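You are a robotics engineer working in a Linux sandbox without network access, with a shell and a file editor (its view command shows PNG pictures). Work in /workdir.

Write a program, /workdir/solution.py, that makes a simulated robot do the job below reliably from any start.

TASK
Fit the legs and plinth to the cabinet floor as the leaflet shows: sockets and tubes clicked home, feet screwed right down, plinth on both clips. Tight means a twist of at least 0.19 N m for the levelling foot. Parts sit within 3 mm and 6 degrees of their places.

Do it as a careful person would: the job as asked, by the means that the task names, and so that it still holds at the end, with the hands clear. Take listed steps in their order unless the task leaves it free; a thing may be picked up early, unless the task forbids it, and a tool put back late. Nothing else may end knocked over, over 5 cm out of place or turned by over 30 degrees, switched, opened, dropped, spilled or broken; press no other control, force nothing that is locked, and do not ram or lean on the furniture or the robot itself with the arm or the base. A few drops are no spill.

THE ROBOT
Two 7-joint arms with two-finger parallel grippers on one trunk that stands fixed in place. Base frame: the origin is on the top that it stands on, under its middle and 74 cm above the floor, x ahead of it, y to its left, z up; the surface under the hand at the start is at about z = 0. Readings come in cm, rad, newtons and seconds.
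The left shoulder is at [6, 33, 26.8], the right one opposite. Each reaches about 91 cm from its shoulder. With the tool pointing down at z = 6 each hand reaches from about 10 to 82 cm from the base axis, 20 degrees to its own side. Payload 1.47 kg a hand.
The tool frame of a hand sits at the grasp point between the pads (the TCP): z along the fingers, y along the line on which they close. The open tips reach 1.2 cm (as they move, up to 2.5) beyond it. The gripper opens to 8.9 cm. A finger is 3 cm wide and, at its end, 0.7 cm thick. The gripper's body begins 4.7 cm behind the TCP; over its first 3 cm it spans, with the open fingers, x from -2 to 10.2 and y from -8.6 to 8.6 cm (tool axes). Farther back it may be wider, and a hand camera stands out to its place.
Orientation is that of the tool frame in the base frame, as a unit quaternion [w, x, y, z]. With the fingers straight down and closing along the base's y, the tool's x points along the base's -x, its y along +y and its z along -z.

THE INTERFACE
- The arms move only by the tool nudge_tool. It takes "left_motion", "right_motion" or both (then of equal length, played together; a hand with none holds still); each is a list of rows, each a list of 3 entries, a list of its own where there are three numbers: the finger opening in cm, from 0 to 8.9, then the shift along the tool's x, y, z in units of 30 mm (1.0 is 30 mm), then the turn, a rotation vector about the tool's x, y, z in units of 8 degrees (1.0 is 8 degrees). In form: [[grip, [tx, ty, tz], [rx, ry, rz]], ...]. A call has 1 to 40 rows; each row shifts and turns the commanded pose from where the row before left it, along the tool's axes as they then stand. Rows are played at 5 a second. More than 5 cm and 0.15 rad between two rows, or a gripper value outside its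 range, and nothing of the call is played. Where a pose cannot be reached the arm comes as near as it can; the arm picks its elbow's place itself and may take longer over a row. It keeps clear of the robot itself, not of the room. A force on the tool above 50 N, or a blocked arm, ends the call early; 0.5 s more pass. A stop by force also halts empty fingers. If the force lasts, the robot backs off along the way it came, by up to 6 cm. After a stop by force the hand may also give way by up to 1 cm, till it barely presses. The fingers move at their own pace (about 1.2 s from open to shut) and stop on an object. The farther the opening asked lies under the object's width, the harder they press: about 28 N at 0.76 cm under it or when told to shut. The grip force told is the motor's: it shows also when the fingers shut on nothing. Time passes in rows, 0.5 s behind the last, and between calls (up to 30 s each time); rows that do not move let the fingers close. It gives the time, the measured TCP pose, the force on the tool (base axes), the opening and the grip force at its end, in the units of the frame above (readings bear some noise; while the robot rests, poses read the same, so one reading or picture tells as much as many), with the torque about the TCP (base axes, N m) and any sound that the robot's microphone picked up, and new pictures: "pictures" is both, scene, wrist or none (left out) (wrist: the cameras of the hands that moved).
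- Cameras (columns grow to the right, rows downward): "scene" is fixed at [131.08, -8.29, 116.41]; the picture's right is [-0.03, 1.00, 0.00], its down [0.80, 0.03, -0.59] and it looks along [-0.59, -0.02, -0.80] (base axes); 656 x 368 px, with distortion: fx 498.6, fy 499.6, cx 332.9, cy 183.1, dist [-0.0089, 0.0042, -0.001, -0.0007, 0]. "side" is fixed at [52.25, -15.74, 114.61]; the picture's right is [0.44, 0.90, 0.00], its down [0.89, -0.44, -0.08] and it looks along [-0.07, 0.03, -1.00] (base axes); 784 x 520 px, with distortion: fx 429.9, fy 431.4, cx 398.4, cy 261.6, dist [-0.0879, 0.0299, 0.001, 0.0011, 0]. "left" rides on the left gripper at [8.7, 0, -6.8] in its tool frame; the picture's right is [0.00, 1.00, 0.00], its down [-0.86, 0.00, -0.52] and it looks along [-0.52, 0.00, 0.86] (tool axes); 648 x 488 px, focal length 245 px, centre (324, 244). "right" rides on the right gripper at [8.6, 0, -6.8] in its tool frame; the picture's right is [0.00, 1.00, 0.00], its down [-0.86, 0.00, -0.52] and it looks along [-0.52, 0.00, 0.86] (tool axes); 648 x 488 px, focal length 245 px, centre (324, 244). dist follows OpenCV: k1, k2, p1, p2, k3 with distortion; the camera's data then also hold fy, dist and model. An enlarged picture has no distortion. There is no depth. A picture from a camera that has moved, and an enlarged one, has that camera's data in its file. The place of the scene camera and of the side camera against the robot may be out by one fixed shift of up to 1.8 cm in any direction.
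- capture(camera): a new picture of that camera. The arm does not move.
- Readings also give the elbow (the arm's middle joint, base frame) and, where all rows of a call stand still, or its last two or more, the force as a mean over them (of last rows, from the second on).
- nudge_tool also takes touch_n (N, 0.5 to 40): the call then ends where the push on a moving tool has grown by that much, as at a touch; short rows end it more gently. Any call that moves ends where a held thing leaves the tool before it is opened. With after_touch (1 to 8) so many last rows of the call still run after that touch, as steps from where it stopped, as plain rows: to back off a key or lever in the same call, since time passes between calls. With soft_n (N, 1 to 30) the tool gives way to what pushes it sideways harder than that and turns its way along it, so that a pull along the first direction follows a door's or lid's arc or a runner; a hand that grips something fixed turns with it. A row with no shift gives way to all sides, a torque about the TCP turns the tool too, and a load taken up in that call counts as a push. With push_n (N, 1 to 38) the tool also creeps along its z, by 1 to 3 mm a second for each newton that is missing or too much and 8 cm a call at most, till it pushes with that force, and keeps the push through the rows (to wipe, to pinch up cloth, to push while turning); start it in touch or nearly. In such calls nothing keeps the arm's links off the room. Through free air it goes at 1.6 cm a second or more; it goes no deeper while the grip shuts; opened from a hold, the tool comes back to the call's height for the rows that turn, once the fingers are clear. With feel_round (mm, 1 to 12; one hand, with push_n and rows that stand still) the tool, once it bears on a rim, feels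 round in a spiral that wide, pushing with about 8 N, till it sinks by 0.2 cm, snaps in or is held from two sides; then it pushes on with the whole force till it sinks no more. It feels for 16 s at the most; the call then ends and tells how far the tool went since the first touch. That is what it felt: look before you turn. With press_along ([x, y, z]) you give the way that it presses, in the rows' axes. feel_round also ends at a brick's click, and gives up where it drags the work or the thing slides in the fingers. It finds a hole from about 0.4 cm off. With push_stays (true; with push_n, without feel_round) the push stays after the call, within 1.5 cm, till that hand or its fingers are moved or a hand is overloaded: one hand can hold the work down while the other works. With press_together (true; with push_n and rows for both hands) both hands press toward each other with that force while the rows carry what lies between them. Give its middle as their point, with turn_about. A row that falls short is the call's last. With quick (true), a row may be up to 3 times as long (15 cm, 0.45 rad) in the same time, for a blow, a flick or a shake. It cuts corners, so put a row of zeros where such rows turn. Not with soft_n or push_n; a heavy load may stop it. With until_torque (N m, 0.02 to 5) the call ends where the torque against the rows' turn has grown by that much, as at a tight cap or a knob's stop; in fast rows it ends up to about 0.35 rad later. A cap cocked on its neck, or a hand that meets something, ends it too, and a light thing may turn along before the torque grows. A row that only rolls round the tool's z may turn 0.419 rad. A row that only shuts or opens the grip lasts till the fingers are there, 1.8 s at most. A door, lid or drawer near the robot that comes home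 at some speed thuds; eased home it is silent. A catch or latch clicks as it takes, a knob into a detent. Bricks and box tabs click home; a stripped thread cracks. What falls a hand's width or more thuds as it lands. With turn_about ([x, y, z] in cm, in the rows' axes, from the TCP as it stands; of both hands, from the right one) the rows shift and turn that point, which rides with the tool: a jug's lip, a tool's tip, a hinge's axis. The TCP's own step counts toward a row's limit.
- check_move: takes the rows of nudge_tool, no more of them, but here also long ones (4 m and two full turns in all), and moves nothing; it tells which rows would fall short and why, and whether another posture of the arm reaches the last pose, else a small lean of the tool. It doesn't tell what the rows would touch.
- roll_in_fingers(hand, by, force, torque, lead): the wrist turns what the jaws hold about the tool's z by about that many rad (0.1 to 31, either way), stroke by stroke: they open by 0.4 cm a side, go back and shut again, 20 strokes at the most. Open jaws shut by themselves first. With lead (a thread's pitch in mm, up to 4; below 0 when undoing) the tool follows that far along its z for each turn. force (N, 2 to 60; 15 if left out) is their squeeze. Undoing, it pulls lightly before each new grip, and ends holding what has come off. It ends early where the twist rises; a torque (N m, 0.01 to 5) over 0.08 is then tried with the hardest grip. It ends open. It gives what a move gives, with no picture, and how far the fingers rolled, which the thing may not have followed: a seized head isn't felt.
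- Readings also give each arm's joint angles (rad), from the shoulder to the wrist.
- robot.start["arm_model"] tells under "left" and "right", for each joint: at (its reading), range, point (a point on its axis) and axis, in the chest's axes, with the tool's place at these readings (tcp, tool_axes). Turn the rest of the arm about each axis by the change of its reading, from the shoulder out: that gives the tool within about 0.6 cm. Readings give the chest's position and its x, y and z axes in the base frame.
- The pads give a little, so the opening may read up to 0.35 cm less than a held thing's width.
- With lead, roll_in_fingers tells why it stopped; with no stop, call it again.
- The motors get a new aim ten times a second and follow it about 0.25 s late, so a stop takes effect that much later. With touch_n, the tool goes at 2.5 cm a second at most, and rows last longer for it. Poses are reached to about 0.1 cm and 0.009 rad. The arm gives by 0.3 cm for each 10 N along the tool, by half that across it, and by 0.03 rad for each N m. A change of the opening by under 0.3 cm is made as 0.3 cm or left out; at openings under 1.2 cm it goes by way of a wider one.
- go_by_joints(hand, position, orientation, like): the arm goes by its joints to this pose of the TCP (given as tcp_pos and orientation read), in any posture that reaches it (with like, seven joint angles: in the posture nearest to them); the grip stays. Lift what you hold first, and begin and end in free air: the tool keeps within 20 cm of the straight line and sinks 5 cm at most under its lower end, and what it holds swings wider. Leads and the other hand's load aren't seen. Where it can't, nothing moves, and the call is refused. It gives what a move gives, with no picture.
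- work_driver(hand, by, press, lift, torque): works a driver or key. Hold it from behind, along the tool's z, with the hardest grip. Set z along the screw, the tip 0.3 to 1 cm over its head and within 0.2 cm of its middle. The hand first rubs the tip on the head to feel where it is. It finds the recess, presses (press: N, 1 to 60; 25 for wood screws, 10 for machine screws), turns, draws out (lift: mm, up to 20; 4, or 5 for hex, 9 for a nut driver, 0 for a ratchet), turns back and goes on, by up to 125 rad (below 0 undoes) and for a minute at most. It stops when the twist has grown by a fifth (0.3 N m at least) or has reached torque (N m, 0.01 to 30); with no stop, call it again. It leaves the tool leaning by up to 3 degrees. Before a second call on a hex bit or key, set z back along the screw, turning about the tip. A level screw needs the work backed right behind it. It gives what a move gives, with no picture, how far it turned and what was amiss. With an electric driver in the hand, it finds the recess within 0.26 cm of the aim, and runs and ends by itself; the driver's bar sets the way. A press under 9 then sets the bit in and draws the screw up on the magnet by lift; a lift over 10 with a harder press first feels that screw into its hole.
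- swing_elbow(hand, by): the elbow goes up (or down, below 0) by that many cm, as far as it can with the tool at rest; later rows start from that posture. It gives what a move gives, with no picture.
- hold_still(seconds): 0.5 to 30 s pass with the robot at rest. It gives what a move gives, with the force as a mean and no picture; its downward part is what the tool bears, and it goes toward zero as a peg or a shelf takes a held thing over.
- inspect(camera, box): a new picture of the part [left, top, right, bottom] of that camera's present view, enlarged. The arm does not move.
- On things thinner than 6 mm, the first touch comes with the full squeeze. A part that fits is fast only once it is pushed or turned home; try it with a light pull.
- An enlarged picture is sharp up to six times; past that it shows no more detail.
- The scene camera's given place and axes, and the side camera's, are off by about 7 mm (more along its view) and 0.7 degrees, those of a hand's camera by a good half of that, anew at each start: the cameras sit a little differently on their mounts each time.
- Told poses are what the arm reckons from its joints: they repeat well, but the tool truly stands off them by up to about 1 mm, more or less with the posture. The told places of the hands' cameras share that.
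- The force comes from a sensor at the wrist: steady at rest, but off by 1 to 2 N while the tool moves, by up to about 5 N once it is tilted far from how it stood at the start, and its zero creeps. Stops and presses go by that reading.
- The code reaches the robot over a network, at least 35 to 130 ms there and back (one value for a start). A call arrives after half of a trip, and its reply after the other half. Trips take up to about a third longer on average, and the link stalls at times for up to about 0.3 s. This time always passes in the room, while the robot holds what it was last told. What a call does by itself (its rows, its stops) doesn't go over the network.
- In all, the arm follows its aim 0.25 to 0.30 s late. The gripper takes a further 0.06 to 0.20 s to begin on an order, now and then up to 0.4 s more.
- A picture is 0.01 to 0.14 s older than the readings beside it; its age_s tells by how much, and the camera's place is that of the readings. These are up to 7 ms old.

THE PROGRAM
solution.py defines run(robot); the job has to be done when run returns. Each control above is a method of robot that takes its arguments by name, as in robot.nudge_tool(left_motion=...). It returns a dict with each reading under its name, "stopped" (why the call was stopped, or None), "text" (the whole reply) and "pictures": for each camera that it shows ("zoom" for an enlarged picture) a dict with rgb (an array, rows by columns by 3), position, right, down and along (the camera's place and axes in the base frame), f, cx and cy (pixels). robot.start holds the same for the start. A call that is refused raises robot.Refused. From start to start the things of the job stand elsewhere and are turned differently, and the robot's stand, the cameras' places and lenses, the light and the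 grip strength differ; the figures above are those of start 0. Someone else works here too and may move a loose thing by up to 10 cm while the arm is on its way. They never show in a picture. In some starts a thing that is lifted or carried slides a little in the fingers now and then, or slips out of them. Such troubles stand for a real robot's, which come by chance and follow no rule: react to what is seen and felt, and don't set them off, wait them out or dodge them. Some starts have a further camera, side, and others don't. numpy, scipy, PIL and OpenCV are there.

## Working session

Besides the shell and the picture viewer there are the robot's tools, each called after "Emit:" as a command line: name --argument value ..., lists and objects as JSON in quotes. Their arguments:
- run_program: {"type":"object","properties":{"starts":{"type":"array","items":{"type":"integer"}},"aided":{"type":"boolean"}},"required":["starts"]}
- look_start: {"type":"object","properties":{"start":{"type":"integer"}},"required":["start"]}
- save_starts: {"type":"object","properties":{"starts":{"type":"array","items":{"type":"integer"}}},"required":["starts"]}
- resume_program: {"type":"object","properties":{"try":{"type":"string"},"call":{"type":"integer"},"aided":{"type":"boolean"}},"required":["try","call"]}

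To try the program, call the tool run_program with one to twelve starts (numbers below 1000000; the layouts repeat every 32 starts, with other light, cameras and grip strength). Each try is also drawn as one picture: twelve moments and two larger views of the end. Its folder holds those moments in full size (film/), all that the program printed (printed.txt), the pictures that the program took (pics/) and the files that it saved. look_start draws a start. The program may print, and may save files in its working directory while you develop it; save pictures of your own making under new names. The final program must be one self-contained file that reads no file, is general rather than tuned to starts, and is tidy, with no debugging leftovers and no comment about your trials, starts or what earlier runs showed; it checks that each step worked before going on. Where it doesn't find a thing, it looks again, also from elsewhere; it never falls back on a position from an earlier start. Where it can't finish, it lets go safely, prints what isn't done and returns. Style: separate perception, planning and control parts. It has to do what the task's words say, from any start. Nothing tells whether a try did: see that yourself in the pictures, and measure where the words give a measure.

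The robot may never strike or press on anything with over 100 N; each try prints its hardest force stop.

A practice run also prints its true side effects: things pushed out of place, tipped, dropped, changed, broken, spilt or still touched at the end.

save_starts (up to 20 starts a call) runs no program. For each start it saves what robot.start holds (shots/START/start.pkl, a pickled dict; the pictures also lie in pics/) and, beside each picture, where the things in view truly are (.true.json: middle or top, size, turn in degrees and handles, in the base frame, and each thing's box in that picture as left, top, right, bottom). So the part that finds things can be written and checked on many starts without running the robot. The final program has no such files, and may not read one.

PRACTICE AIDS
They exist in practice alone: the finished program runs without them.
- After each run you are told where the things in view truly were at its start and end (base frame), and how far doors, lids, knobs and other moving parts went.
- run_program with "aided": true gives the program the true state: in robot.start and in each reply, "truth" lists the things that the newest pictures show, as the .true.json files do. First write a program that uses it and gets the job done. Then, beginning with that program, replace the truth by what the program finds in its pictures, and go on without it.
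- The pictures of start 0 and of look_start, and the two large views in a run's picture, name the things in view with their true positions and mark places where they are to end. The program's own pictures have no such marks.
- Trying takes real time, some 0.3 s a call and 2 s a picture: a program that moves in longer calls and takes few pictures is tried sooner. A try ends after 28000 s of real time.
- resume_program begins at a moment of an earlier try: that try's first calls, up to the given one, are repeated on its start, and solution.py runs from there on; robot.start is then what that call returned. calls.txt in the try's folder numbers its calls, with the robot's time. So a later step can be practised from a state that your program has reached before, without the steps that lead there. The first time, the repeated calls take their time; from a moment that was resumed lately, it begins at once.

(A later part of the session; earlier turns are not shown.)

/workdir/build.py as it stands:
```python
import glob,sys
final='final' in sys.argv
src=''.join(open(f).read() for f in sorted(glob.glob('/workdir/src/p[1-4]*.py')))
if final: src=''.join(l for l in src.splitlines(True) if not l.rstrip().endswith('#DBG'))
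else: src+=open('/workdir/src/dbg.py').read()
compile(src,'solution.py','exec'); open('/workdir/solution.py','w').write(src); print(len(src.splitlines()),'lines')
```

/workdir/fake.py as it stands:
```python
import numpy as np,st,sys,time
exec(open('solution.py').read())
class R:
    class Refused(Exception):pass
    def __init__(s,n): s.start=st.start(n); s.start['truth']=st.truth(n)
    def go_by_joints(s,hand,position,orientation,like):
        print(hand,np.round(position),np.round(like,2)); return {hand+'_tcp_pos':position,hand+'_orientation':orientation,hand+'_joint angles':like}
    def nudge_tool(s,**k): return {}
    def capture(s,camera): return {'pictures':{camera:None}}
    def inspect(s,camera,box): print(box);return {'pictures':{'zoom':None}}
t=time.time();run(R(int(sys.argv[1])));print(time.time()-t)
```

```bash
cd /workdir && cat src/p3a.py
```

```text
# ======================================================================================
# Planning
# ======================================================================================

class Kinematics:
    """One arm: joints that turn about z and y by turns. Planned postures keep the elbow up."""

    def __init__(self, model, chest):
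        points, axes = np.array(model["point"]) + chest, unit(np.array(model["axis"], float))
        self.low, self.high = np.array(model["range"]).T
        T, origins, signs = np.eye(4), [], []
        for point, axis, reading in zip(points, axes, model["at"]):
            origins.append(apply(T, point))
            signs.append(np.sign((T[:3, :3] @ axis).sum()))
            T = T @ pose(point) @ turn(axis, -reading) @ pose(-point)
        tool = T @ pose(np.array(model["tcp"]) + chest, np.array(model["tool_axes"]).T)
        self.signs, self.shoulder = np.array(signs), origins[1]
        self.upper_arm, self.forearm = origins[3] - origins[1], origins[5] - origins[3]
        self.hand, self.tool_turn = tool[:3, 3] - origins[5], turn(Z, heading(tool))

    def frames(self, joints):
        """The poses of the upper arm, the forearm, the wrist and the tool."""
        q = np.moveaxis(np.asarray(joints) * self.signs, -1, 0)
        upper = pose(self.shoulder) @ turn(Z, q[0]) @ turn(Y, q[1])
        fore = upper @ turn(Z, q[2]) @ pose(self.upper_arm) @ turn(Y, q[3])
        wrist = fore @ pose(self.forearm) @ turn(Z, q[4]) @ turn(Y, q[5])
        return upper, fore, wrist, wrist @ pose(self.hand) @ turn(Z, q[6]) @ self.tool_turn

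    def solve(self, tools, spare=0.075):
        """Joint angles for a stack of tool poses, and which of them leave the joints `spare` rad of travel."""
        a, b = np.linalg.norm(self.upper_arm), np.linalg.norm(self.forearm)
        bend_a, bend_b = (np.arctan2(v[0], v[2]) for v in (self.upper_arm, self.forearm))
        wanted = tools @ self.tool_turn.T
        wrist = tools[:, :3, 3] - self.hand[2] * tools[:, :3, 2] - self.shoulder
        for _ in range(14):
            out, span = np.hypot(wrist[:, 0], wrist[:, 1]), np.linalg.norm(wrist, axis=1)
            elbow = np.arccos(np.clip((span ** 2 - a * a - b * b) / (2 * a * b), -1, 1))
            q1 = np.arctan2(wrist[:, 1], wrist[:, 0])
            q2 = np.arctan2(out, wrist[:, 2]) - np.arctan2(b * np.sin(elbow), a + b * np.cos(elbow)) - bend_a
            q4 = elbow + bend_a - bend_b
            fore = turn(Z, q1) @ turn(Y, q2 + q4)
            rest = np.swapaxes(fore, 1, 2) @ wanted
            q5, q6 = np.arctan2(rest[:, 1, 2], rest[:, 0, 2]), lean(rest)
            miss = tools[:, :3, 3] - self.shoulder - apply(fore @ turn(Z, q5) @ turn(Y, q6), self.hand) - wrist
            wrist = wrist + 0.8 * miss
        q7 = np.arctan2(rest[:, 2, 1], -rest[:, 2, 0])
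        joints = np.column_stack([q1, q2, 0 * q1, q4, q5, q6, q7]) * self.signs
        within = np.all((joints > self.low + spare) & (joints < self.high - spare), axis=1)
        return joints, within & (np.linalg.norm(miss, axis=1) < 0.1) & (np.minimum(elbow, q6) > 0.17 + 2 * spare)

    def strays(self, start, goal):
        """Whether a swing leaves the straight line so far that the robot might go a way of its own instead."""
        path = self.frames(np.linspace(start, goal, 15))[-1][:, :3, 3]
        off_line = np.linalg.norm(path - np.linspace(path[0], path[-1], 15), axis=1).max()
        return off_line > 12 or path[:, 2].min() < path[[0, -1], 2].min() - 3

    def balls(self, joints):
        """The balls round the upper arm, the forearm and the wrist."""
        return [carry(T, b) for T, b in zip(self.frames(joints), (UPPER_ARM_BALLS, FOREARM_BALLS, WRIST_BALLS))]


PLENTY = 1.5        # clearances above this are not told apart
ARMS_APART = 8.2    # the robot keeps its arms this far from each other
OFF_COLUMN = 14.3   # and the middle of a palm this far from the axis of its arm's column


def clearance(balls, things):
    """The least gap between sets of balls (..., n, 4) and the things or the table, which counts fourfold."""
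    flat = balls.reshape(-1, 4)
    gaps = np.minimum(4 * (flat[:, 2] - flat[:, 3]), PLENTY)
    for thing in things:
        offset = flat[:, :3] - thing.centre
        near = np.flatnonzero(np.einsum("ij,ij->i", offset, offset) < (thing.shape.reach + PLENTY + flat[:, 3]) ** 2)
        if len(near):
            gaps[near] = np.minimum(gaps[near], thing.depth(flat[near, :3]) - flat[near, 3])
    return gaps.reshape(balls.shape[:-1]).min(axis=-1)


def ball_gap(a, b):
    apart = np.linalg.norm(a[..., :, None, :3] - b[..., None, :, :3], axis=-1)
    return (apart - a[..., :, None, 3] - b[..., None, :, 3]).min(axis=(-1, -2))


class Space:
    """The room that one arm has among the given things and the other arm; `barred` postures are no goals."""

    def __init__(self, kinematics, things, other_arm, barred=()):
        self.kinematics, self.things, self.other_arm, self.barred = kinematics, things, other_arm, barred

    def room_at(self, joints, hand, tools=None):
        """The clearance of the arm and of the balls `hand` (in the tool frame) in these postures."""
        upper, fore, wrist = self.kinematics.balls(joints)
        tools = self.kinematics.frames(joints)[-1] if tools is None else tools
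        solid = [thing for thing in self.things if thing.shape is not EASEL]
        rooms = clearance(np.hstack([upper, fore, wrist]), solid), clearance(carry(tools, hand), self.things)
        bulk = np.concatenate([wrist, carry(tools, hand[::-4])], axis=1)
        apart = ball_gap(np.concatenate([upper, fore, bulk], axis=1), self.other_arm) - ARMS_APART
        palms = apply(tools, -7 * Z) - self.kinematics.shoulder
        folded = np.linalg.norm(np.maximum(palms, (-np.inf, -np.inf, 0)), axis=1) - OFF_COLUMN
        return np.minimum.reduce([*rooms, apart, folded, ball_gap(bulk, upper)])

    def check(self, tools, hand):
        """Joint angles and clearance for tool poses of any array shape; out of reach is -PLENTY."""
        flat = tools.reshape(-1, 4, 4)
        joints, reachable = self.kinematics.solve(flat)
        room = np.full(len(flat), -PLENTY)
        if reachable.any():
            room[reachable] = self.room_at(joints[reachable], hand, flat[reachable])
        for posture in self.barred:
            room[np.all(np.abs(joints - posture) < (0.15,) * 6 + (0.8,), axis=1)] = -PLENTY
        return joints.reshape(tools.shape[:-2] + (7,)), room.reshape(tools.shape[:-2])

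    def swing_is_clear(self, start, goal, hand, margin):
        """Whether the arm can go straight by its joints; near its ends it may be as tight as they are."""
        count = int(np.abs(goal - start).max() / 0.05) + 8
        path = np.linspace(start, goal, count)
        room = self.room_at(path, hand)
        tools = self.kinematics.frames(path)[-1]
        corners, heights = apply(tools, 5 * np.eye(3)), (carry(tools, hand) @ (0, 0, 1, -1)).min(axis=1)
        gone = [np.linalg.norm(corners - corners[end], axis=2).max(axis=1) for end in (0, -1)]
        needed = np.minimum(room[0] + 0.12 * gone[0], room[-1] + 0.12 * gone[1]) - 0.15
        return np.all(room >= np.minimum(needed, margin)) and heights.min() > min(heights[0], heights[-1], 6) - 0.5

    def stopovers(self, start, goal, hand, margin):
        """Clear postures that a way between two others may pass: above them, and out over the table."""
        ends = np.array([start, goal])
        tools = self.kinematics.frames(ends)[-1]
        lifted = raised(tools[:, None], np.array([4, 8, 13, 19, 26]))
        drawn_back = tools[:, None] @ pose(np.outer([-6, -14], Z))
        spots = grid([32, 42], np.sign(self.kinematics.shoulder[1]) * np.array([0, 20]), [30])
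        outward = pose(spots, tools[:, None, :3, :3])
        postures, reachable = self.kinematics.solve(np.hstack([lifted, drawn_back, outward]).reshape(-1, 4, 4))
        folded = np.vstack([ends - (0, back, 0, 0, 0, 0, 0) for back in (0.25, 0.5)])
        postures = np.vstack([postures[reachable], folded[folded[:, 1] > -1.3]])
        return postures[self.room_at(postures, hand) > min(margin, self.room_at(ends, hand).min())]

    def ways_out(self, start, goal, hand, margin):
        """Postures that can be reached from a tight one in short steps: a random tree that grows toward the goal."""
        rng, tree = np.random.default_rng(0), start[None]
        for _ in range(250 if self.room_at(tree, hand + (0, 0, 0, 4))[0] < 0 else 0):
            aim = start + rng.uniform(0, 0.6) * (goal - start) + rng.normal(0, 0.4, 7) * (1, 1, 0, 1, 1, 1, 1)
            near = tree[np.linalg.norm(tree - aim, axis=1).argmin()]
            step, possible = self.kinematics.solve(self.kinematics.frames(near + 0.25 * unit(aim - near))[-1][None])
            if (len(tree) < 40 and possible[0] and self.room_at(step, hand)[0] > margin
                    and self.swing_is_clear(near, step[0], hand, margin)):
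                tree = np.vstack([tree, step])
        return tree[1:]

    def route(self, start, goal, hand):
        """Postures to pass on the shortest clear way from start to goal, or None."""
        if self.swing_is_clear(start, goal, hand, 1.2):
            return [goal]
        for margin, cornered in ((1.2, False), (0.5, False), (0.5, True), (0.1, True)):
            nodes = np.vstack([start, goal, self.stopovers(start, goal, hand, margin)])
            if cornered:
                nodes = np.vstack([nodes, *(self.ways_out(*ends, hand, margin) for ends in (nodes[:2], nodes[1::-1]))])
            steps = np.abs(nodes[:, None] - nodes)
            lengths = 0.5 + steps.max(axis=2) + 0.2 * steps.sum(axis=2)
            clear = lru_cache(maxsize=None)(lambda a, b: self.swing_is_clear(nodes[a], nodes[b], hand, margin))
            while (onward := dijkstra(lengths, indices=1, return_predecessors=True)[1])[0] >= 0:
                way = [0]
                while way[-1] != 1 and clear(way[-1], onward[way[-1]]):
                    way.append(onward[way[-1]])
                if way[-1] == 1:
                    return list(nodes[way[1:]])
                lengths[way[-1], onward[way[-1]]] = lengths[onward[way[-1]], way[-1]] = 0
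        return None


def viewpoints(space, camera, joints, target, count, span=42.0, aside=0, slants=(12, 20, 28)):
    """Up to `count` postures from which the camera sees the target from well spread directions.

    With `aside`, the camera looks that many degrees to the left and right of the target by turns.
    """
    choices = np.arange(0, 360, 20), slants, [0, -40, 40, -80, 80, 180], np.unique([-aside, aside])
    around, slant, roll, pan = (rad(angles).ravel() for angles in np.meshgrid(*choices))
    eyes = (pose(target) @ turn(Z, around) @ turn(Y, slant) @ pose(span * Z) @ turn(Z, roll - np.pi / 2)
            @ turn(Y, pan) @ turn(X, np.pi - rad(10)))
    postures, room = space.check(eyes @ inverse(camera), hand_balls(FULL_OPEN))
    hidden = np.any([hidden_by(thing, eyes[:, :3, 3], target + Z, 0.6) for thing in space.things], axis=0)
    merit = np.where(room > 1.2, -0.05 * np.abs(roll) - 0.6 * hidden, -np.inf)
    chosen, sights = [], eyes[:, :3, 3] / span
    spread = 0.3 * slant - 0.05 * np.abs(postures - joints).max(axis=1)
    while len(chosen) < count and np.isfinite(merit).any():
        chosen.append(np.argmax(merit + spread + np.sign(pan) * (-1) ** (len(chosen) // 2)))
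        merit[chosen[-1]] = -np.inf
        spread = np.linalg.norm(sights[:, None] - sights[chosen], axis=2).min(axis=1)
    tours = [postures[list(order)] for order in itertools.permutations(chosen)]
    return list(min(tours, key=lambda t: np.abs(np.diff(np.vstack([joints, t]), axis=0)).max(axis=1, initial=0).sum()))


def nearest_posture(space, joints, tools, hand):
    """Of these tool poses, the index and posture of a clear one that takes little movement; or None."""
    postures, room = space.check(np.stack([tools, raised(tools, -2.0)]), hand)
    wound_up = np.maximum(np.abs(postures[0, :, 6]) - 2.4, 0)
    effort = np.abs(postures[0] - joints).sum(axis=1) - 4 * room[0] + 10 * wound_up
    effort[(room[0] < 0.1) | (room[1] <= -PLENTY)] = np.inf
    return (effort.argmin(), postures[0, effort.argmin()]) if np.isfinite(effort).any() else None
```

```bash
cd /workdir && ls -d runs/05[5-9]* && tail -40 runs/058*/dbg.txt | cut -c1-400; echo ----; grep -n "take\|grip" runs/057*/dbg.txt | head -20 | cut -c1-300
```

```text
runs/055_start369
runs/055_start374
runs/056_start369
runs/057_start374
runs/058_start374
306 t705 world 8 missing [] views 5
306 t705 before [  9.67602393 -25.00912968   1.54968889] [-6.34248736e-01  7.73129058e-01  1.11022302e-16] (array([ 16.33013479, -30.40695334,   2.59141842]), array([ 11.89039364, -24.99504993,   2.59141842]), array([-0.80823584, -0.13328504, -0.57357644]))
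306 t705 shove tube [  9.7 -25.    1.5] [-4.4  5.4]
309 t717    > REFUSED go_by_joints it found no way there; nothing moved
310 t719    > REFUSED go_by_joints it found no way there; nothing moved
311 t721    > REFUSED go_by_joints it found no way there; nothing moved
312 t722    > REFUSED go_by_joints it found no way there; nothing moved
313 t723    > REFUSED go_by_joints it found no way there; nothing moved
315 t725    > nudge_tool  right hand out of reach, approached as far as the arm can: row 2 (row 2: the arm would meet the robot's body; short by 0.4 cm and 0.0 rad)
316 t726    > nudge_tool  right hand out of reach, approached as far as the arm can: row 1 (row 1: the arm would meet the robot's body; short by 0.5 cm and 0.0 rad)
317 t726    > nudge_tool  right hand out of reach, approached as far as the arm can: row 1 (row 1: the arm would meet the robot's body; short by 0.5 cm and 0.0 rad)
317 t726  short [-0.1   0.04 -4.71] [ 0. -0. -0.] [ 0.178  0.016  0.01   2.714  0.024  1.368 -2.08 ] ['resume', '<module>', 'shove', 'move']
317 t726 Giving up: the right hand cannot get to its goal.
317 t726 Not done: tube 4
317 t726 END 273 MB
----
4:314 t723 take tube [  9.7 -25.    1.5] right (Hold(piece=0, height=1.6, depth=0.3, aside=0.0, pitches=(-180, 180)), '0.25 1.50') [30. 10.]
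9:327 t745 take tube [ 13.7 -16.9   2.2] right (Hold(piece=0, height=7.3, depth=0.6, aside=0.0, pitches=(-180, 180)), '1.00 1.50') [53. 38.]
```

```bash
cd /workdir && python3 build.py final && python3 tmp/lint.py && cp solution.py tmp/final_059.py && diff tmp/final_052.py solution.py; time python3 tmp/fake.py 055_start369 2>&1 | tail -5; python3 build.py final; cmp solution.py tmp/final_059.py
```

```text
2246 lines
defined once only ['run']
undefined set()
attr never read []
triple blank []
952a953,958
>     def strays(self, start, goal):
>         """Whether a swing leaves the straight line so far that the robot might go a way of its own instead."""
>         path = self.frames(np.linspace(start, goal, 15))[-1][:, :3, 3]
>         off_line = np.linalg.norm(path - np.linspace(path[0], path[-1], 15), axis=1).max()
>         return off_line > 12 or path[:, 2].min() < path[[0, -1], 2].min() - 3
> 
1305c1311,1312
<     hands = (turn(Z, rad([90, 270, 0, 180])) @ DOWN @ turn(Y, rad([0, 25, -25]))[:, None]).reshape(-1, 4, 4)
---
>     slant, toward, roll = rad(sorted(itertools.product((0, 25, 40, 55), range(0, 360, 30), (90, 270, 360, 540)))).T
>     hands = turn(Z, toward) @ turn(Y, slant) @ turn(Z, roll - toward) @ DOWN
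1312c1319,1320
<         stroke = np.stack([raised(starts, BACK_OFF), starts, pose((length + 1) * way[:3, 0]) @ starts])
---
>         ends = pose((length + 1) * way[:3, 0]) @ starts
>         stroke = np.stack([raised(starts, BACK_OFF), starts, (starts + ends) / 2, ends, raised(ends, BACK_OFF)])
1315c1323
<             return tuple(stroke[1:, good[0]])
---
>             return starts[good[0]], ends[good[0]]
1414,1415c1422,1429
<     def swing(self, joints, splits=5):
<         """Go to a posture by the joints. A swing that the robot refuses is made in halves, a short one straight."""
---
>     def swing(self, joints, splits=6):
>         """Go to a posture by the joints. A wide or refused swing is made in halves, a short refused one straight."""
>         def in_halves():
>             self.swing((self.joints + joints) / 2, splits - 1)
>             self.swing(joints, splits - 1)
> 
>         if splits and self.kinematics.strays(self.joints, joints):
>             return in_halves()
1425,1426c1439
<             self.swing((self.joints + joints) / 2, splits - 1)
<             return self.swing(joints, splits - 1)
---
>             return in_halves()
1497c1510
<         self.misled = []        # tool poses from which things did not look as expected
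---
>         self.misled = []        # poses at or from which things did not look as expected
1624,1626c1637,1644
<     def best_placed(self, spot):
<         """The arm that can best look round this spot."""
<         return min(self.arms.values(), key=lambda arm: abs(np.linalg.norm((spot - arm.kinematics.shoulder)[:2]) - 38))
---
>     def look_round(self, spot, count, span, details=(None,)):
>         """A tour by the better placed arm; if that gives too few views, by the other one, then from farther off."""
>         arms = sorted(self.arms.values(), key=lambda arm: abs(np.hypot(*(spot - arm.kinematics.shoulder)[:2]) - 38))
>         views = []
>         for farther, arm in itertools.product((0, 12), arms):
>             if len(views) < (count - 1) * len(details):
>                 views += self.tour(arm, spot, count, details, span=span + farther)
>         return views
1630,1633c1648
<         arm = self.best_placed(middle)
<         views = self.tour(arm, middle * (1, 1, 0) + 3 * Z, 5, span=30.0)
<         if len(views) < 4:
<             views += self.tour(self.other(arm), middle * (1, 1, 0), 4)
---
>         views = self.look_round(middle * (1, 1, 0) + 3 * Z, 5, 30.0)
1672c1687,1689
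<         if len(shares) < 2 or shares.mean(axis=0).max() < 0.55:
---
>         unclear = len(shares) < 2 or shares.mean(axis=0).max() < 0.55
>         if unclear and not any(distance(pose(tube.centre), before) < 1.0 for before in self.misled):
>             self.misled.append(pose(tube.centre))
1677c1694
<             views += self.tour(self.best_placed(tube.centre), tube.centre, 4, span=24.0, details=[tube.corners])
---
>             views += self.look_round(tube.centre, 4, 24.0, [tube.corners])
1687c1704
<             views = self.tour(self.best_placed(middle), middle, 3, span=28.0, details=outlines)
---
>             views = self.look_round(middle, 3, 28.0, outlines)
1876c1893
<         tool = self.hover(arm, targets, BACK_OFF)
---
>         part, tool = arm.load, self.hover(arm, targets, BACK_OFF)
1879a1897
>         part.pose = tool @ arm.held
055_start369 25s staged tube
2246 lines
real	0m25.201s
user	0m28.122s
sys	0m0.177s
```

Emit:
run_program --starts '[379,380,381,382,383,391,396,399,401,406]'

```text
start 379: the program ran to its end; ended at 1246 s after 669 calls; force stops 0; side effects: none; picture: runs/059_start379/film.png
truly, at the start (base frame, cm): plinth clip middle [35.6, 14.4, 1.9], turned 27.0 degrees; plinth clip middle [23.2, 20.2, 1.9], turned 110.0 degrees; plinth board middle [69.3, -40.3, 7.5], turned 45.0 degrees; leg socket middle [21.3, 1.3, 2.1], turned 148.0 degrees; leg tube middle [63.7, -17.8, 1.5], turned 13.0 degrees; levelling foot middle [54.8, -28.9, 2.5], turned 135.0 degrees; leg socket middle [27.0, 7.9, 2.1], turned 149.0 degrees; leg tube middle [70.6, -21.3, 5.2], turned 144.0 degrees; levelling foot middle [61.7, -33.7, 2.5], turned 74.0 degrees; leg socket middle [8.5, -10.5, 2.1], turned -41.0 degrees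; leg tube middle [61.2, -24.1, 5.2], turned 135.0 degrees; levelling foot middle [43.6, -42.9, 2.5], turned -47.0 degrees; leg socket middle [7.1, 9.6, 2.1], turned 117.0 degrees; leg tube middle [67.1, -33.6, 1.5], turned -134.0 degrees; levelling foot middle [50.0, -37.7, 2.5], turned 113.0 degrees; cabinet floor panel middle [40.4, -11.2, 0.9], turned 135.0 degrees
truly, at the end (base frame, cm): plinth clip middle [42.2, -23.5, 6.9], turned 136.0 degrees; plinth clip middle [28.2, -9.3, 6.9], turned 136.0 degrees; plinth board middle [32.6, -19.1, 8.9], turned 135.0 degrees; leg socket middle [43.2, -22.5, 3.0], turned 135.0 degrees; leg tube middle [43.2, -22.5, 7.6], turned 30.0 degrees; levelling foot middle [39.8, 2.3, 13.9], turned 146.0 degrees; leg socket middle [53.9, -12.0, 3.0], turned 135.0 degrees; leg tube middle [39.8, 2.3, 7.6], turned 154.0 degrees; levelling foot middle [43.2, -22.5, 13.9], turned 96.0 degrees; leg socket middle [39.8, 2.3, 3.0], turned -135.0 degrees; leg tube middle [29.2, -8.3, 7.6], turned 151.0 degrees; levelling foot middle [29.2, -8.3, 13.9], turned -15.0 degrees; leg socket middle [29.2, -8.3, 3.0], turned 135.0 degrees; leg tube middle [53.9, -12.0, 7.6], turned -55.0 degrees; levelling foot middle [53.9, -12.0, 13.9], turned 126.0 degrees; cabinet leaflet middle [30.9, -58.2, 13.3], turned 151.0 degrees
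Trying again: the clip cannot be brought to its place as it is held.
Trying again: a foot is not where it was.

start 380: the program ran to its end; ended at 1196 s after 647 calls; force stops 0; side effects: none; picture: runs/059_start380/film.png
truly, at the start (base frame, cm): plinth clip middle [30.6, 12.0, 1.9], turned 167.0 degrees; plinth clip middle [16.7, 18.3, 1.9], turned 49.0 degrees; plinth board middle [65.7, -43.8, 7.5], turned 45.0 degrees; leg socket middle [24.4, 3.1, 2.1], turned 149.0 degrees; leg tube middle [62.7, -16.2, 1.5], turned 51.0 degrees; levelling foot middle [51.3, -32.0, 2.5], turned 141.0 degrees; leg socket middle [19.9, 9.6, 2.1], turned 122.0 degrees; leg tube middle [69.0, -30.8, 1.5], turned 50.0 degrees; levelling foot middle [51.7, -47.7, 2.5], turned 156.0 degrees; leg socket middle [11.7, -5.5, 2.1], turned -80.0 degrees; leg tube middle [53.9, -23.9, 5.2], turned -31.0 degrees; levelling foot middle [14.4, -22.1, 2.5], turned 38.0 degrees; leg socket middle [10.0, 4.9, 2.1], turned 106.0 degrees; leg tube middle [64.2, -25.0, 1.5], turned -133.0 degrees; levelling foot middle [43.2, -39.7, 2.5], turned -135.0 degrees; cabinet floor panel middle [36.9, -14.7, 0.9], turned 135.0 degrees
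truly, at the end (base frame, cm): plinth clip middle [38.7, -27.1, 6.9], turned 136.0 degrees; plinth clip middle [24.6, -12.8, 6.9], turned 135.0 degrees; plinth board middle [29.0, -22.6, 8.9], turned 134.0 degrees; leg socket middle [36.3, -1.3, 3.0], turned 135.0 degrees; leg tube middle [39.7, -26.1, 7.6], turned 54.0 degrees; levelling foot middle [36.3, -1.3, 13.9], turned 152.0 degrees; leg socket middle [50.3, -15.5, 3.0], turned 45.0 degrees; leg tube middle [50.3, -15.5, 7.6], turned 26.0 degrees; levelling foot middle [25.6, -11.9, 13.9], turned -88.0 degrees; leg socket middle [39.7, -26.1, 3.0], turned -135.0 degrees; leg tube middle [25.6, -11.9, 7.6], turned -20.0 degrees; levelling foot middle [39.7, -26.1, 13.9], turned -26.0 degrees; leg socket middle [25.6, -11.9, 3.0], turned 135.0 degrees; leg tube middle [36.3, -1.3, 7.6], turned -12.0 degrees; levelling foot middle [50.3, -15.5, 13.9], turned -128.0 degrees; cabinet leaflet middle [31.6, -58.8, 13.3], turned 143.0 degrees
Trying again: a socket is not where it was.

start 381: the program ran to its end; ended at 1164 s after 592 calls; force stops 0; side effects: none; picture: runs/059_start381/film.png
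truly, at the start (base frame, cm): plinth clip middle [30.5, 11.4, 1.9], turned 68.0 degrees; plinth clip middle [18.4, 25.2, 1.9], turned 111.0 degrees; plinth board middle [69.3, -40.3, 7.5], turned 45.0 degrees; leg socket middle [21.1, 6.7, 2.1], turned 128.0 degrees; leg tube middle [61.4, -7.5, 1.5], turned -52.0 degrees; levelling foot middle [46.1, -46.1, 2.5], turned 31.0 degrees; leg socket middle [25.0, 20.6, 2.1], turned -152.0 degrees; leg tube middle [70.1, -18.4, 1.5], turned 116.0 degrees; levelling foot middle [81.0, -44.8, 2.5], turned 136.0 degrees; leg socket middle [18.6, -2.0, 2.1], turned -120.0 degrees; leg tube middle [62.6, -21.6, 1.5], turned 19.0 degrees; levelling foot middle [46.0, -33.4, 2.5], turned -147.0 degrees; leg socket middle [9.1, 3.1, 2.1], turned 131.0 degrees; leg tube middle [58.8, -27.4, 1.5], turned -176.0 degrees; levelling foot middle [56.4, -42.7, 2.5], turned 127.0 degrees; cabinet floor panel middle [40.4, -11.2, 0.9], turned 135.0 degrees
truly, at the end (base frame, cm): plinth clip middle [42.2, -23.5, 6.9], turned 135.0 degrees; plinth clip middle [28.2, -9.2, 6.9], turned 135.0 degrees; plinth board middle [32.5, -19.1, 8.9], turned 135.0 degrees; leg socket middle [43.2, -22.5, 3.0], turned 45.0 degrees; leg tube middle [53.9, -12.0, 7.6], turned 94.0 degrees; levelling foot middle [29.2, -8.3, 13.9], turned 54.0 degrees; leg socket middle [53.9, -12.0, 3.0], turned 135.0 degrees; leg tube middle [43.2, -22.5, 7.6], turned 3.0 degrees; levelling foot middle [43.2, -22.5, 13.9], turned -146.0 degrees; leg socket middle [39.8, 2.3, 3.0], turned -135.0 degrees; leg tube middle [29.2, -8.3, 7.6], turned 126.0 degrees; levelling foot middle [39.8, 2.3, 13.9], turned -130.0 degrees; leg socket middle [29.2, -8.3, 3.0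], turned 135.0 degrees; leg tube middle [39.8, 2.3, 7.6], turned 154.0 degrees; levelling foot middle [53.9, -12.0, 13.9], turned -162.0 degrees; cabinet leaflet middle [27.0, -58.0, 13.3], turned 153.0 degrees

start 382: the program ran to its end; ended at 1180 s after 662 calls; force stops 0; side effects: none; picture: runs/059_start382/film.png
truly, at the start (base frame, cm): plinth clip middle [34.1, 16.8, 1.9], turned 118.0 degrees; plinth clip middle [22.7, 22.1, 1.9], turned -20.0 degrees; plinth board middle [72.8, -36.7, 7.5], turned 45.0 degrees; leg socket middle [26.9, 7.4, 2.1], turned 141.0 degrees; leg tube middle [72.1, -10.7, 1.5], turned 26.0 degrees; levelling foot middle [73.3, -27.9, 2.5], turned -46.0 degrees; leg socket middle [4.2, 15.6, 2.1], turned 13.0 degrees; leg tube middle [74.0, -16.0, 1.5], turned 172.0 degrees; levelling foot middle [64.0, -34.9, 2.5], turned 134.0 degrees; leg socket middle [17.9, -12.8, 2.1], turned -57.0 degrees; leg tube middle [62.9, -23.1, 1.5], turned -140.0 degrees; levelling foot middle [47.5, -38.4, 2.5], turned 21.0 degrees; leg socket middle [17.6, 4.9, 2.1], turned 164.0 degrees; leg tube middle [68.8, -23.5, 5.2], turned 135.0 degrees; levelling foot middle [58.3, -40.5, 2.5], turned 120.0 degrees; cabinet leaflet middle [31.1, -52.3, 13.3], turned 139.0 degrees
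truly, at the end (base frame, cm): plinth clip middle [45.7, -20.0, 6.9], turned 135.0 degrees; plinth clip middle [31.7, -5.7, 6.9], turned 135.0 degrees; plinth board middle [36.0, -15.6, 8.9], turned 135.0 degrees; leg socket middle [57.4, -8.4, 3.0], turned 134.0 degrees; leg tube middle [46.7, -19.0, 7.6], turned 155.0 degrees; levelling foot middle [46.7, -19.0, 13.9], turned -59.0 degrees; leg socket middle [32.7, -4.7, 3.0], turned 45.0 degrees; leg tube middle [57.4, -8.4, 7.6], turned 95.0 degrees; levelling foot middle [57.4, -8.4, 13.9], turned -169.0 degrees; leg socket middle [43.4, 5.8, 3.0], turned -45.0 degrees; leg tube middle [43.4, 5.8, 7.6], turned -16.0 degrees; levelling foot middle [43.4, 5.8, 13.9], turned 47.0 degrees; leg socket middle [46.7, -19.0, 3.0], turned 135.0 degrees; leg tube middle [32.7, -4.7, 7.6], turned 154.0 degrees; levelling foot middle [32.7, -4.7, 13.9], turned -138.0 degrees; cabinet leaflet middle [31.1, -52.3, 13.3], turned 139.0 degrees
Trying again: the tube has left the fingers.
Trying again: the tube has left the fingers.

start 383: the program ran to its end; ended at 1214 s after 648 calls; force stops 0; side effects: none; picture: runs/059_start383/film.png
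truly, at the start (base frame, cm): plinth clip middle [38.2, 20.8, 1.9], turned -133.0 degrees; plinth clip middle [30.0, 31.7, 1.9], turned 45.0 degrees; plinth board middle [76.3, -33.2, 7.5], turned 45.0 degrees; leg socket middle [25.2, 18.4, 2.1], turned -44.0 degrees; leg tube middle [74.7, -7.2, 1.5], turned 64.0 degrees; levelling foot middle [84.4, -15.1, 2.5], turned -15.0 degrees; leg socket middle [20.6, 27.4, 2.1], turned 61.0 degrees; leg tube middle [77.3, -22.3, 1.5], turned 57.0 degrees; levelling foot middle [54.2, -34.1, 2.5], turned -148.0 degrees; leg socket middle [16.5, -9.9, 2.1], turned -71.0 degrees; leg tube middle [71.6, -17.2, 5.2], turned 145.0 degrees; levelling foot middle [35.2, -21.6, 2.5], turned 108.0 degrees; leg socket middle [9.4, 8.6, 2.1], turned 172.0 degrees; leg tube middle [63.4, -23.2, 1.5], turned -51.0 degrees; levelling foot middle [76.0, -42.7, 2.5], turned -59.0 degrees; cabinet floor panel middle [47.5, -4.1, 0.9], turned 135.0 degrees
truly, at the end (base frame, cm): plinth clip middle [49.3, -16.5, 6.9], turned 136.0 degrees; plinth clip middle [35.2, -2.3, 6.9], turned 135.0 degrees; plinth board middle [39.5, -12.1, 8.9], turned 135.0 degrees; leg socket middle [61.0, -4.9, 3.0], turned -45.0 degrees; leg tube middle [46.9, 9.3, 7.6], turned -51.0 degrees; levelling foot middle [61.0, -4.9, 13.9], turned 7.0 degrees; leg socket middle [46.9, 9.3, 3.0], turned 135.0 degrees; leg tube middle [61.0, -4.9, 7.6], turned 58.0 degrees; levelling foot middle [36.3, -1.2, 13.9], turned -141.0 degrees; leg socket middle [36.3, -1.2, 3.0], turned -45.0 degrees; leg tube middle [36.3, -1.2, 7.6], turned 158.0 degrees; levelling foot middle [46.9, 9.3, 13.9], turned 146.0 degrees; leg socket middle [50.3, -15.4, 3.0], turned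 -135.0 degrees; leg tube middle [50.3, -15.4, 7.6], turned 71.0 degrees; levelling foot middle [50.3, -15.4, 13.9], turned -53.0 degrees; cabinet leaflet middle [46.8, -52.5, 13.3], turned 135.0 degrees
Trying again: a socket is not where it was.

start 391: the program ran to its end; ended at 1186 s after 636 calls; force stops 0; side effects: none; picture: runs/059_start391/film.png
truly, at the start (base frame, cm): plinth clip middle [38.2, 24.0, 1.9], turned -165.0 degrees; plinth clip middle [17.0, 36.4, 1.9], turned -147.0 degrees; plinth board middle [76.3, -33.2, 7.5], turned 45.0 degrees; leg socket middle [34.8, 16.6, 2.1], turned 136.0 degrees; leg tube middle [71.6, -7.0, 1.5], turned 54.0 degrees; levelling foot middle [61.0, -20.1, 2.5], turned -83.0 degrees; leg socket middle [25.9, 24.1, 2.1], turned 110.0 degrees; leg tube middle [73.8, -13.0, 1.5], turned -106.0 degrees; levelling foot middle [68.4, -29.5, 2.5], turned 142.0 degrees; leg socket middle [24.2, 3.5, 2.1], turned -74.0 degrees; leg tube middle [65.8, -14.9, 5.2], turned 131.0 degrees; levelling foot middle [46.2, -32.5, 2.5], turned -84.0 degrees; leg socket middle [11.0, 4.8, 2.1], turned 122.0 degrees; leg tube middle [74.9, -23.2, 1.5], turned 176.0 degrees; levelling foot middle [59.2, -39.8, 2.5], turned 60.0 degrees; cabinet floor panel middle [47.5, -4.1, 0.9], turned 135.0 degrees
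truly, at the end (base frame, cm): plinth clip middle [49.2, -16.5, 6.9], turned 136.0 degrees; plinth clip middle [35.2, -2.2, 6.9], turned 135.0 degrees; plinth board middle [39.5, -12.1, 8.9], turned 135.0 degrees; leg socket middle [60.9, -4.9, 3.0], turned 135.0 degrees; leg tube middle [46.9, 9.3, 7.6], turned -38.0 degrees; levelling foot middle [46.9, 9.3, 13.9], turned -75.0 degrees; leg socket middle [46.9, 9.3, 3.0], turned 135.0 degrees; leg tube middle [50.3, -15.4, 7.6], turned -156.0 degrees; levelling foot middle [50.3, -15.4, 13.9], turned 141.0 degrees; leg socket middle [50.3, -15.4, 3.0], turned -135.0 degrees; leg tube middle [36.2, -1.2, 7.6], turned 131.0 degrees; levelling foot middle [36.2, -1.2, 13.9], turned -66.0 degrees; leg socket middle [36.2, -1.2, 3.0], turned 134.0 degrees; leg tube middle [60.9, -4.9, 7.6], turned 168.0 degrees; levelling foot middle [60.9, -4.9, 13.9], turned 112.0 degrees; cabinet leaflet middle [40.0, -51.9, 13.3], turned 138.0 degrees
Trying again: the left hand cannot get to its goal.
Trying again: the left hand cannot get to its goal.

start 396: the program ran to its end; ended at 1180 s after 644 calls; force stops 0; side effects: none; picture: runs/059_start396/film.png
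truly, at the start (base frame, cm): plinth clip middle [30.3, 14.1, 1.9], turned 71.0 degrees; plinth clip middle [12.4, 24.0, 1.9], turned -79.0 degrees; plinth board middle [69.3, -40.3, 7.5], turned 45.0 degrees; leg socket middle [24.0, 8.7, 2.1], turned 142.0 degrees; leg tube middle [62.6, -7.9, 1.5], turned -45.0 degrees; levelling foot middle [55.9, -30.9, 2.5], turned -29.0 degrees; leg socket middle [17.5, 12.6, 2.1], turned 136.0 degrees; leg tube middle [71.1, -18.5, 1.5], turned 64.0 degrees; levelling foot middle [46.5, -41.1, 2.5], turned -29.0 degrees; leg socket middle [10.0, -2.2, 2.1], turned -40.0 degrees; leg tube middle [58.3, -19.7, 5.2], turned -53.0 degrees; levelling foot middle [35.2, -31.3, 2.5], turned -140.0 degrees; leg socket middle [4.2, 9.1, 2.1], turned 139.0 degrees; leg tube middle [64.3, -24.0, 1.5], turned 52.0 degrees; levelling foot middle [62.8, -36.7, 2.5], turned 124.0 degrees; cabinet floor panel middle [40.4, -11.2, 0.9], turned 135.0 degrees
truly, at the end (base frame, cm): plinth clip middle [42.2, -23.5, 6.9], turned 136.0 degrees; plinth clip middle [28.1, -9.3, 6.9], turned 135.0 degrees; plinth board middle [32.5, -19.1, 8.9], turned 135.0 degrees; leg socket middle [53.9, -12.0, 3.0], turned 135.0 degrees; leg tube middle [53.9, -12.0, 7.6], turned 100.0 degrees; levelling foot middle [39.8, 2.3, 13.9], turned -13.0 degrees; leg socket middle [43.2, -22.5, 3.0], turned 44.0 degrees; leg tube middle [39.8, 2.3, 7.6], turned 85.0 degrees; levelling foot middle [53.9, -12.0, 13.9], turned -18.0 degrees; leg socket middle [39.8, 2.3, 3.0], turned -135.0 degrees; leg tube middle [29.2, -8.3, 7.6], turned -45.0 degrees; levelling foot middle [29.2, -8.3, 13.9], turned -134.0 degrees; leg socket middle [29.2, -8.3, 3.0],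 turned 135.0 degrees; leg tube middle [43.2, -22.5, 7.6], turned -23.0 degrees; levelling foot middle [43.2, -22.5, 13.9], turned 121.0 degrees; cabinet leaflet middle [37.0, -56.2, 13.3], turned 136.0 degrees
Trying again: the socket has to be taken another way.
Trying again: a tube is not where it was.
Trying again: the right hand cannot get to its goal.

start 399: the program ran to its end; ended at 1244 s after 666 calls; force stops 0; side effects: none; picture: runs/059_start399/film.png
truly, at the start (base frame, cm): plinth clip middle [37.9, 21.5, 1.9], turned -37.0 degrees; plinth clip middle [24.2, 36.1, 1.9], turned 143.0 degrees; plinth board middle [76.3, -33.2, 7.5], turned 45.0 degrees; leg socket middle [29.1, 13.7, 2.1], turned -4.0 degrees; leg tube middle [71.2, -10.5, 1.5], turned -141.0 degrees; levelling foot middle [46.4, -31.9, 2.5], turned 51.0 degrees; leg socket middle [21.4, 24.8, 2.1], turned -62.0 degrees; leg tube middle [79.9, -18.8, 5.2], turned 121.0 degrees; levelling foot middle [71.6, -28.9, 2.5], turned 138.0 degrees; leg socket middle [19.9, -0.8, 2.1], turned 170.0 degrees; leg tube middle [60.0, -21.3, 1.5], turned -165.0 degrees; levelling foot middle [62.9, -32.2, 2.5], turned 75.0 degrees; leg socket middle [12.0, 14.2, 2.1], turned 47.0 degrees; leg tube middle [70.7, -18.5, 1.5], turned -163.0 degrees; levelling foot middle [54.4, -39.4, 2.5], turned -113.0 degrees; cabinet floor panel middle [47.5, -4.1, 0.9], turned 135.0 degrees
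truly, at the end (base frame, cm): plinth clip middle [49.3, -16.4, 6.9], turned 135.0 degrees; plinth clip middle [35.3, -2.2, 6.9], turned 135.0 degrees; plinth board middle [39.6, -12.0, 8.9], turned 135.0 degrees; leg socket middle [61.0, -4.9, 3.0], turned -45.0 degrees; leg tube middle [61.0, -4.9, 7.6], turned -50.0 degrees; levelling foot middle [36.2, -1.2, 13.9], turned 79.0 degrees; leg socket middle [46.9, 9.3, 3.0], turned -45.0 degrees; leg tube middle [36.2, -1.2, 7.6], turned 164.0 degrees; levelling foot middle [50.3, -15.4, 13.9], turned 136.0 degrees; leg socket middle [50.3, -15.4, 3.0], turned 135.0 degrees; leg tube middle [46.9, 9.3, 7.6], turned -116.0 degrees; levelling foot middle [46.9, 9.3, 13.9], turned 79.0 degrees; leg socket middle [36.2, -1.2, 3.0], turned 45.0 degrees; leg tube middle [50.3, -15.4, 7.6], turned 115.0 degrees; levelling foot middle [61.0, -4.9, 13.9], turned -104.0 degrees; cabinet leaflet middle [37.1, -49.6, 13.3], turned 122.0 degrees
Trying again: a tube is not where it was.
Trying again: the foot has left the fingers.

start 401: the program ran to its end; ended at 1259 s after 660 calls; force stops 0; side effects: none; picture: runs/059_start401/film.png
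truly, at the start (base frame, cm): plinth clip middle [30.2, 15.7, 1.9], turned 52.0 degrees; plinth clip middle [20.7, 26.3, 1.9], turned -19.0 degrees; plinth board middle [69.3, -40.3, 7.5], turned 45.0 degrees; leg socket middle [24.2, 6.3, 2.1], turned -156.0 degrees; leg tube middle [65.2, -17.2, 1.5], turned -158.0 degrees; levelling foot middle [53.4, -31.0, 2.5], turned 44.0 degrees; leg socket middle [14.1, 20.9, 2.1], turned 43.0 degrees; leg tube middle [66.0, -26.7, 1.5], turned -132.0 degrees; levelling foot middle [36.9, -37.7, 2.5], turned -45.0 degrees; leg socket middle [11.6, -7.9, 2.1], turned -122.0 degrees; leg tube middle [57.8, -20.1, 5.2], turned 78.0 degrees; levelling foot middle [45.0, -41.3, 2.5], turned -174.0 degrees; leg socket middle [8.5, 9.7, 2.1], turned 179.0 degrees; leg tube middle [69.9, -31.5, 1.5], turned -129.0 degrees; levelling foot middle [57.7, -40.6, 2.5], turned -169.0 degrees; cabinet floor panel middle [40.4, -11.2, 0.9], turned 135.0 degrees
truly, at the end (base frame, cm): plinth clip middle [42.1, -23.5, 6.9], turned 134.0 degrees; plinth clip middle [28.1, -9.3, 6.9], turned 134.0 degrees; plinth board middle [32.3, -19.1, 8.9], turned 135.0 degrees; leg socket middle [53.9, -12.0, 3.0], turned 135.0 degrees; leg tube middle [53.9, -12.0, 7.6], turned -161.0 degrees; levelling foot middle [39.8, 2.3, 13.9], turned 76.0 degrees; leg socket middle [29.2, -8.3, 3.0], turned 134.0 degrees; leg tube middle [39.8, 2.3, 7.6], turned -1.0 degrees; levelling foot middle [29.2, -8.3, 13.9], turned -33.0 degrees; leg socket middle [43.2, -22.5, 3.0], turned -136.0 degrees; leg tube middle [29.2, -8.3, 7.6], turned 83.0 degrees; levelling foot middle [53.9, -12.0, 13.9], turned -162.0 degrees; leg socket middle [39.8, 2.3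, 3.0], turned -135.0 degrees; leg tube middle [43.2, -22.5, 7.6], turned 79.0 degrees; levelling foot middle [43.2, -22.5, 13.9], turned -162.0 degrees; cabinet leaflet middle [29.0, -56.8, 13.3], turned 150.0 degrees
Trying again: a tube is not where it was.

start 406: the program ran to its end; ended at 1083 s after 594 calls; force stops 0; side effects: none; picture: runs/059_start406/film.png
truly, at the start (base frame, cm): plinth clip middle [33.5, 14.1, 1.9], turned 67.0 degrees; plinth clip middle [21.1, 23.7, 1.9], turned 63.0 degrees; plinth board middle [69.3, -40.3, 7.5], turned 45.0 degrees; leg socket middle [25.7, 5.1, 2.1], turned 133.0 degrees; leg tube middle [67.1, -13.7, 1.5], turned 64.0 degrees; levelling foot middle [39.1, -40.7, 2.5], turned -155.0 degrees; leg socket middle [22.7, 11.8, 2.1], turned 48.0 degrees; leg tube middle [73.2, -24.0, 1.5], turned -2.0 degrees; levelling foot middle [63.8, -35.0, 2.5], turned -43.0 degrees; leg socket middle [12.9, -17.4, 2.1], turned 57.0 degrees; leg tube middle [63.4, -22.4, 5.2], turned 141.0 degrees; levelling foot middle [55.7, -30.1, 2.5], turned -170.0 degrees; leg socket middle [11.2, 12.0, 2.1], turned -109.0 degrees; leg tube middle [69.6, -29.3, 1.5], turned 167.0 degrees; levelling foot middle [50.2, -48.1, 2.5], turned -16.0 degrees; cabinet leaflet middle [30.5, -56.3, 13.3], turned 129.0 degrees
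truly, at the end (base frame, cm): plinth clip middle [42.1, -23.6, 6.9], turned 136.0 degrees; plinth clip middle [28.2, -9.3, 6.9], turned 136.0 degrees; plinth board middle [32.5, -19.1, 8.9], turned 134.0 degrees; leg socket middle [43.2, -22.5, 3.0], turned 45.0 degrees; leg tube middle [39.8, 2.3, 7.6], turned -61.0 degrees; levelling foot middle [29.2, -8.3, 13.9], turned -144.0 degrees; leg socket middle [53.9, -12.0, 3.0], turned 45.0 degrees; leg tube middle [43.2, -22.5, 7.6], turned 48.0 degrees; levelling foot middle [43.2, -22.5, 13.9], turned -58.0 degrees; leg socket middle [29.2, -8.3, 3.0], turned 45.0 degrees; leg tube middle [29.2, -8.3, 7.6], turned 155.0 degrees; levelling foot middle [39.8, 2.3, 13.9], turned -162.0 degrees; leg socket middle [39.8, 2.3, 3.0], turned -135.0 degrees; leg tube middle [53.9, -12.0, 7.6], turned 131.0 degrees; levelling foot middle [53.9, -12.0, 13.9], turned -3.0 degrees; cabinet leaflet middle [30.5, -56.3, 13.3], turned 129.0 degrees
```

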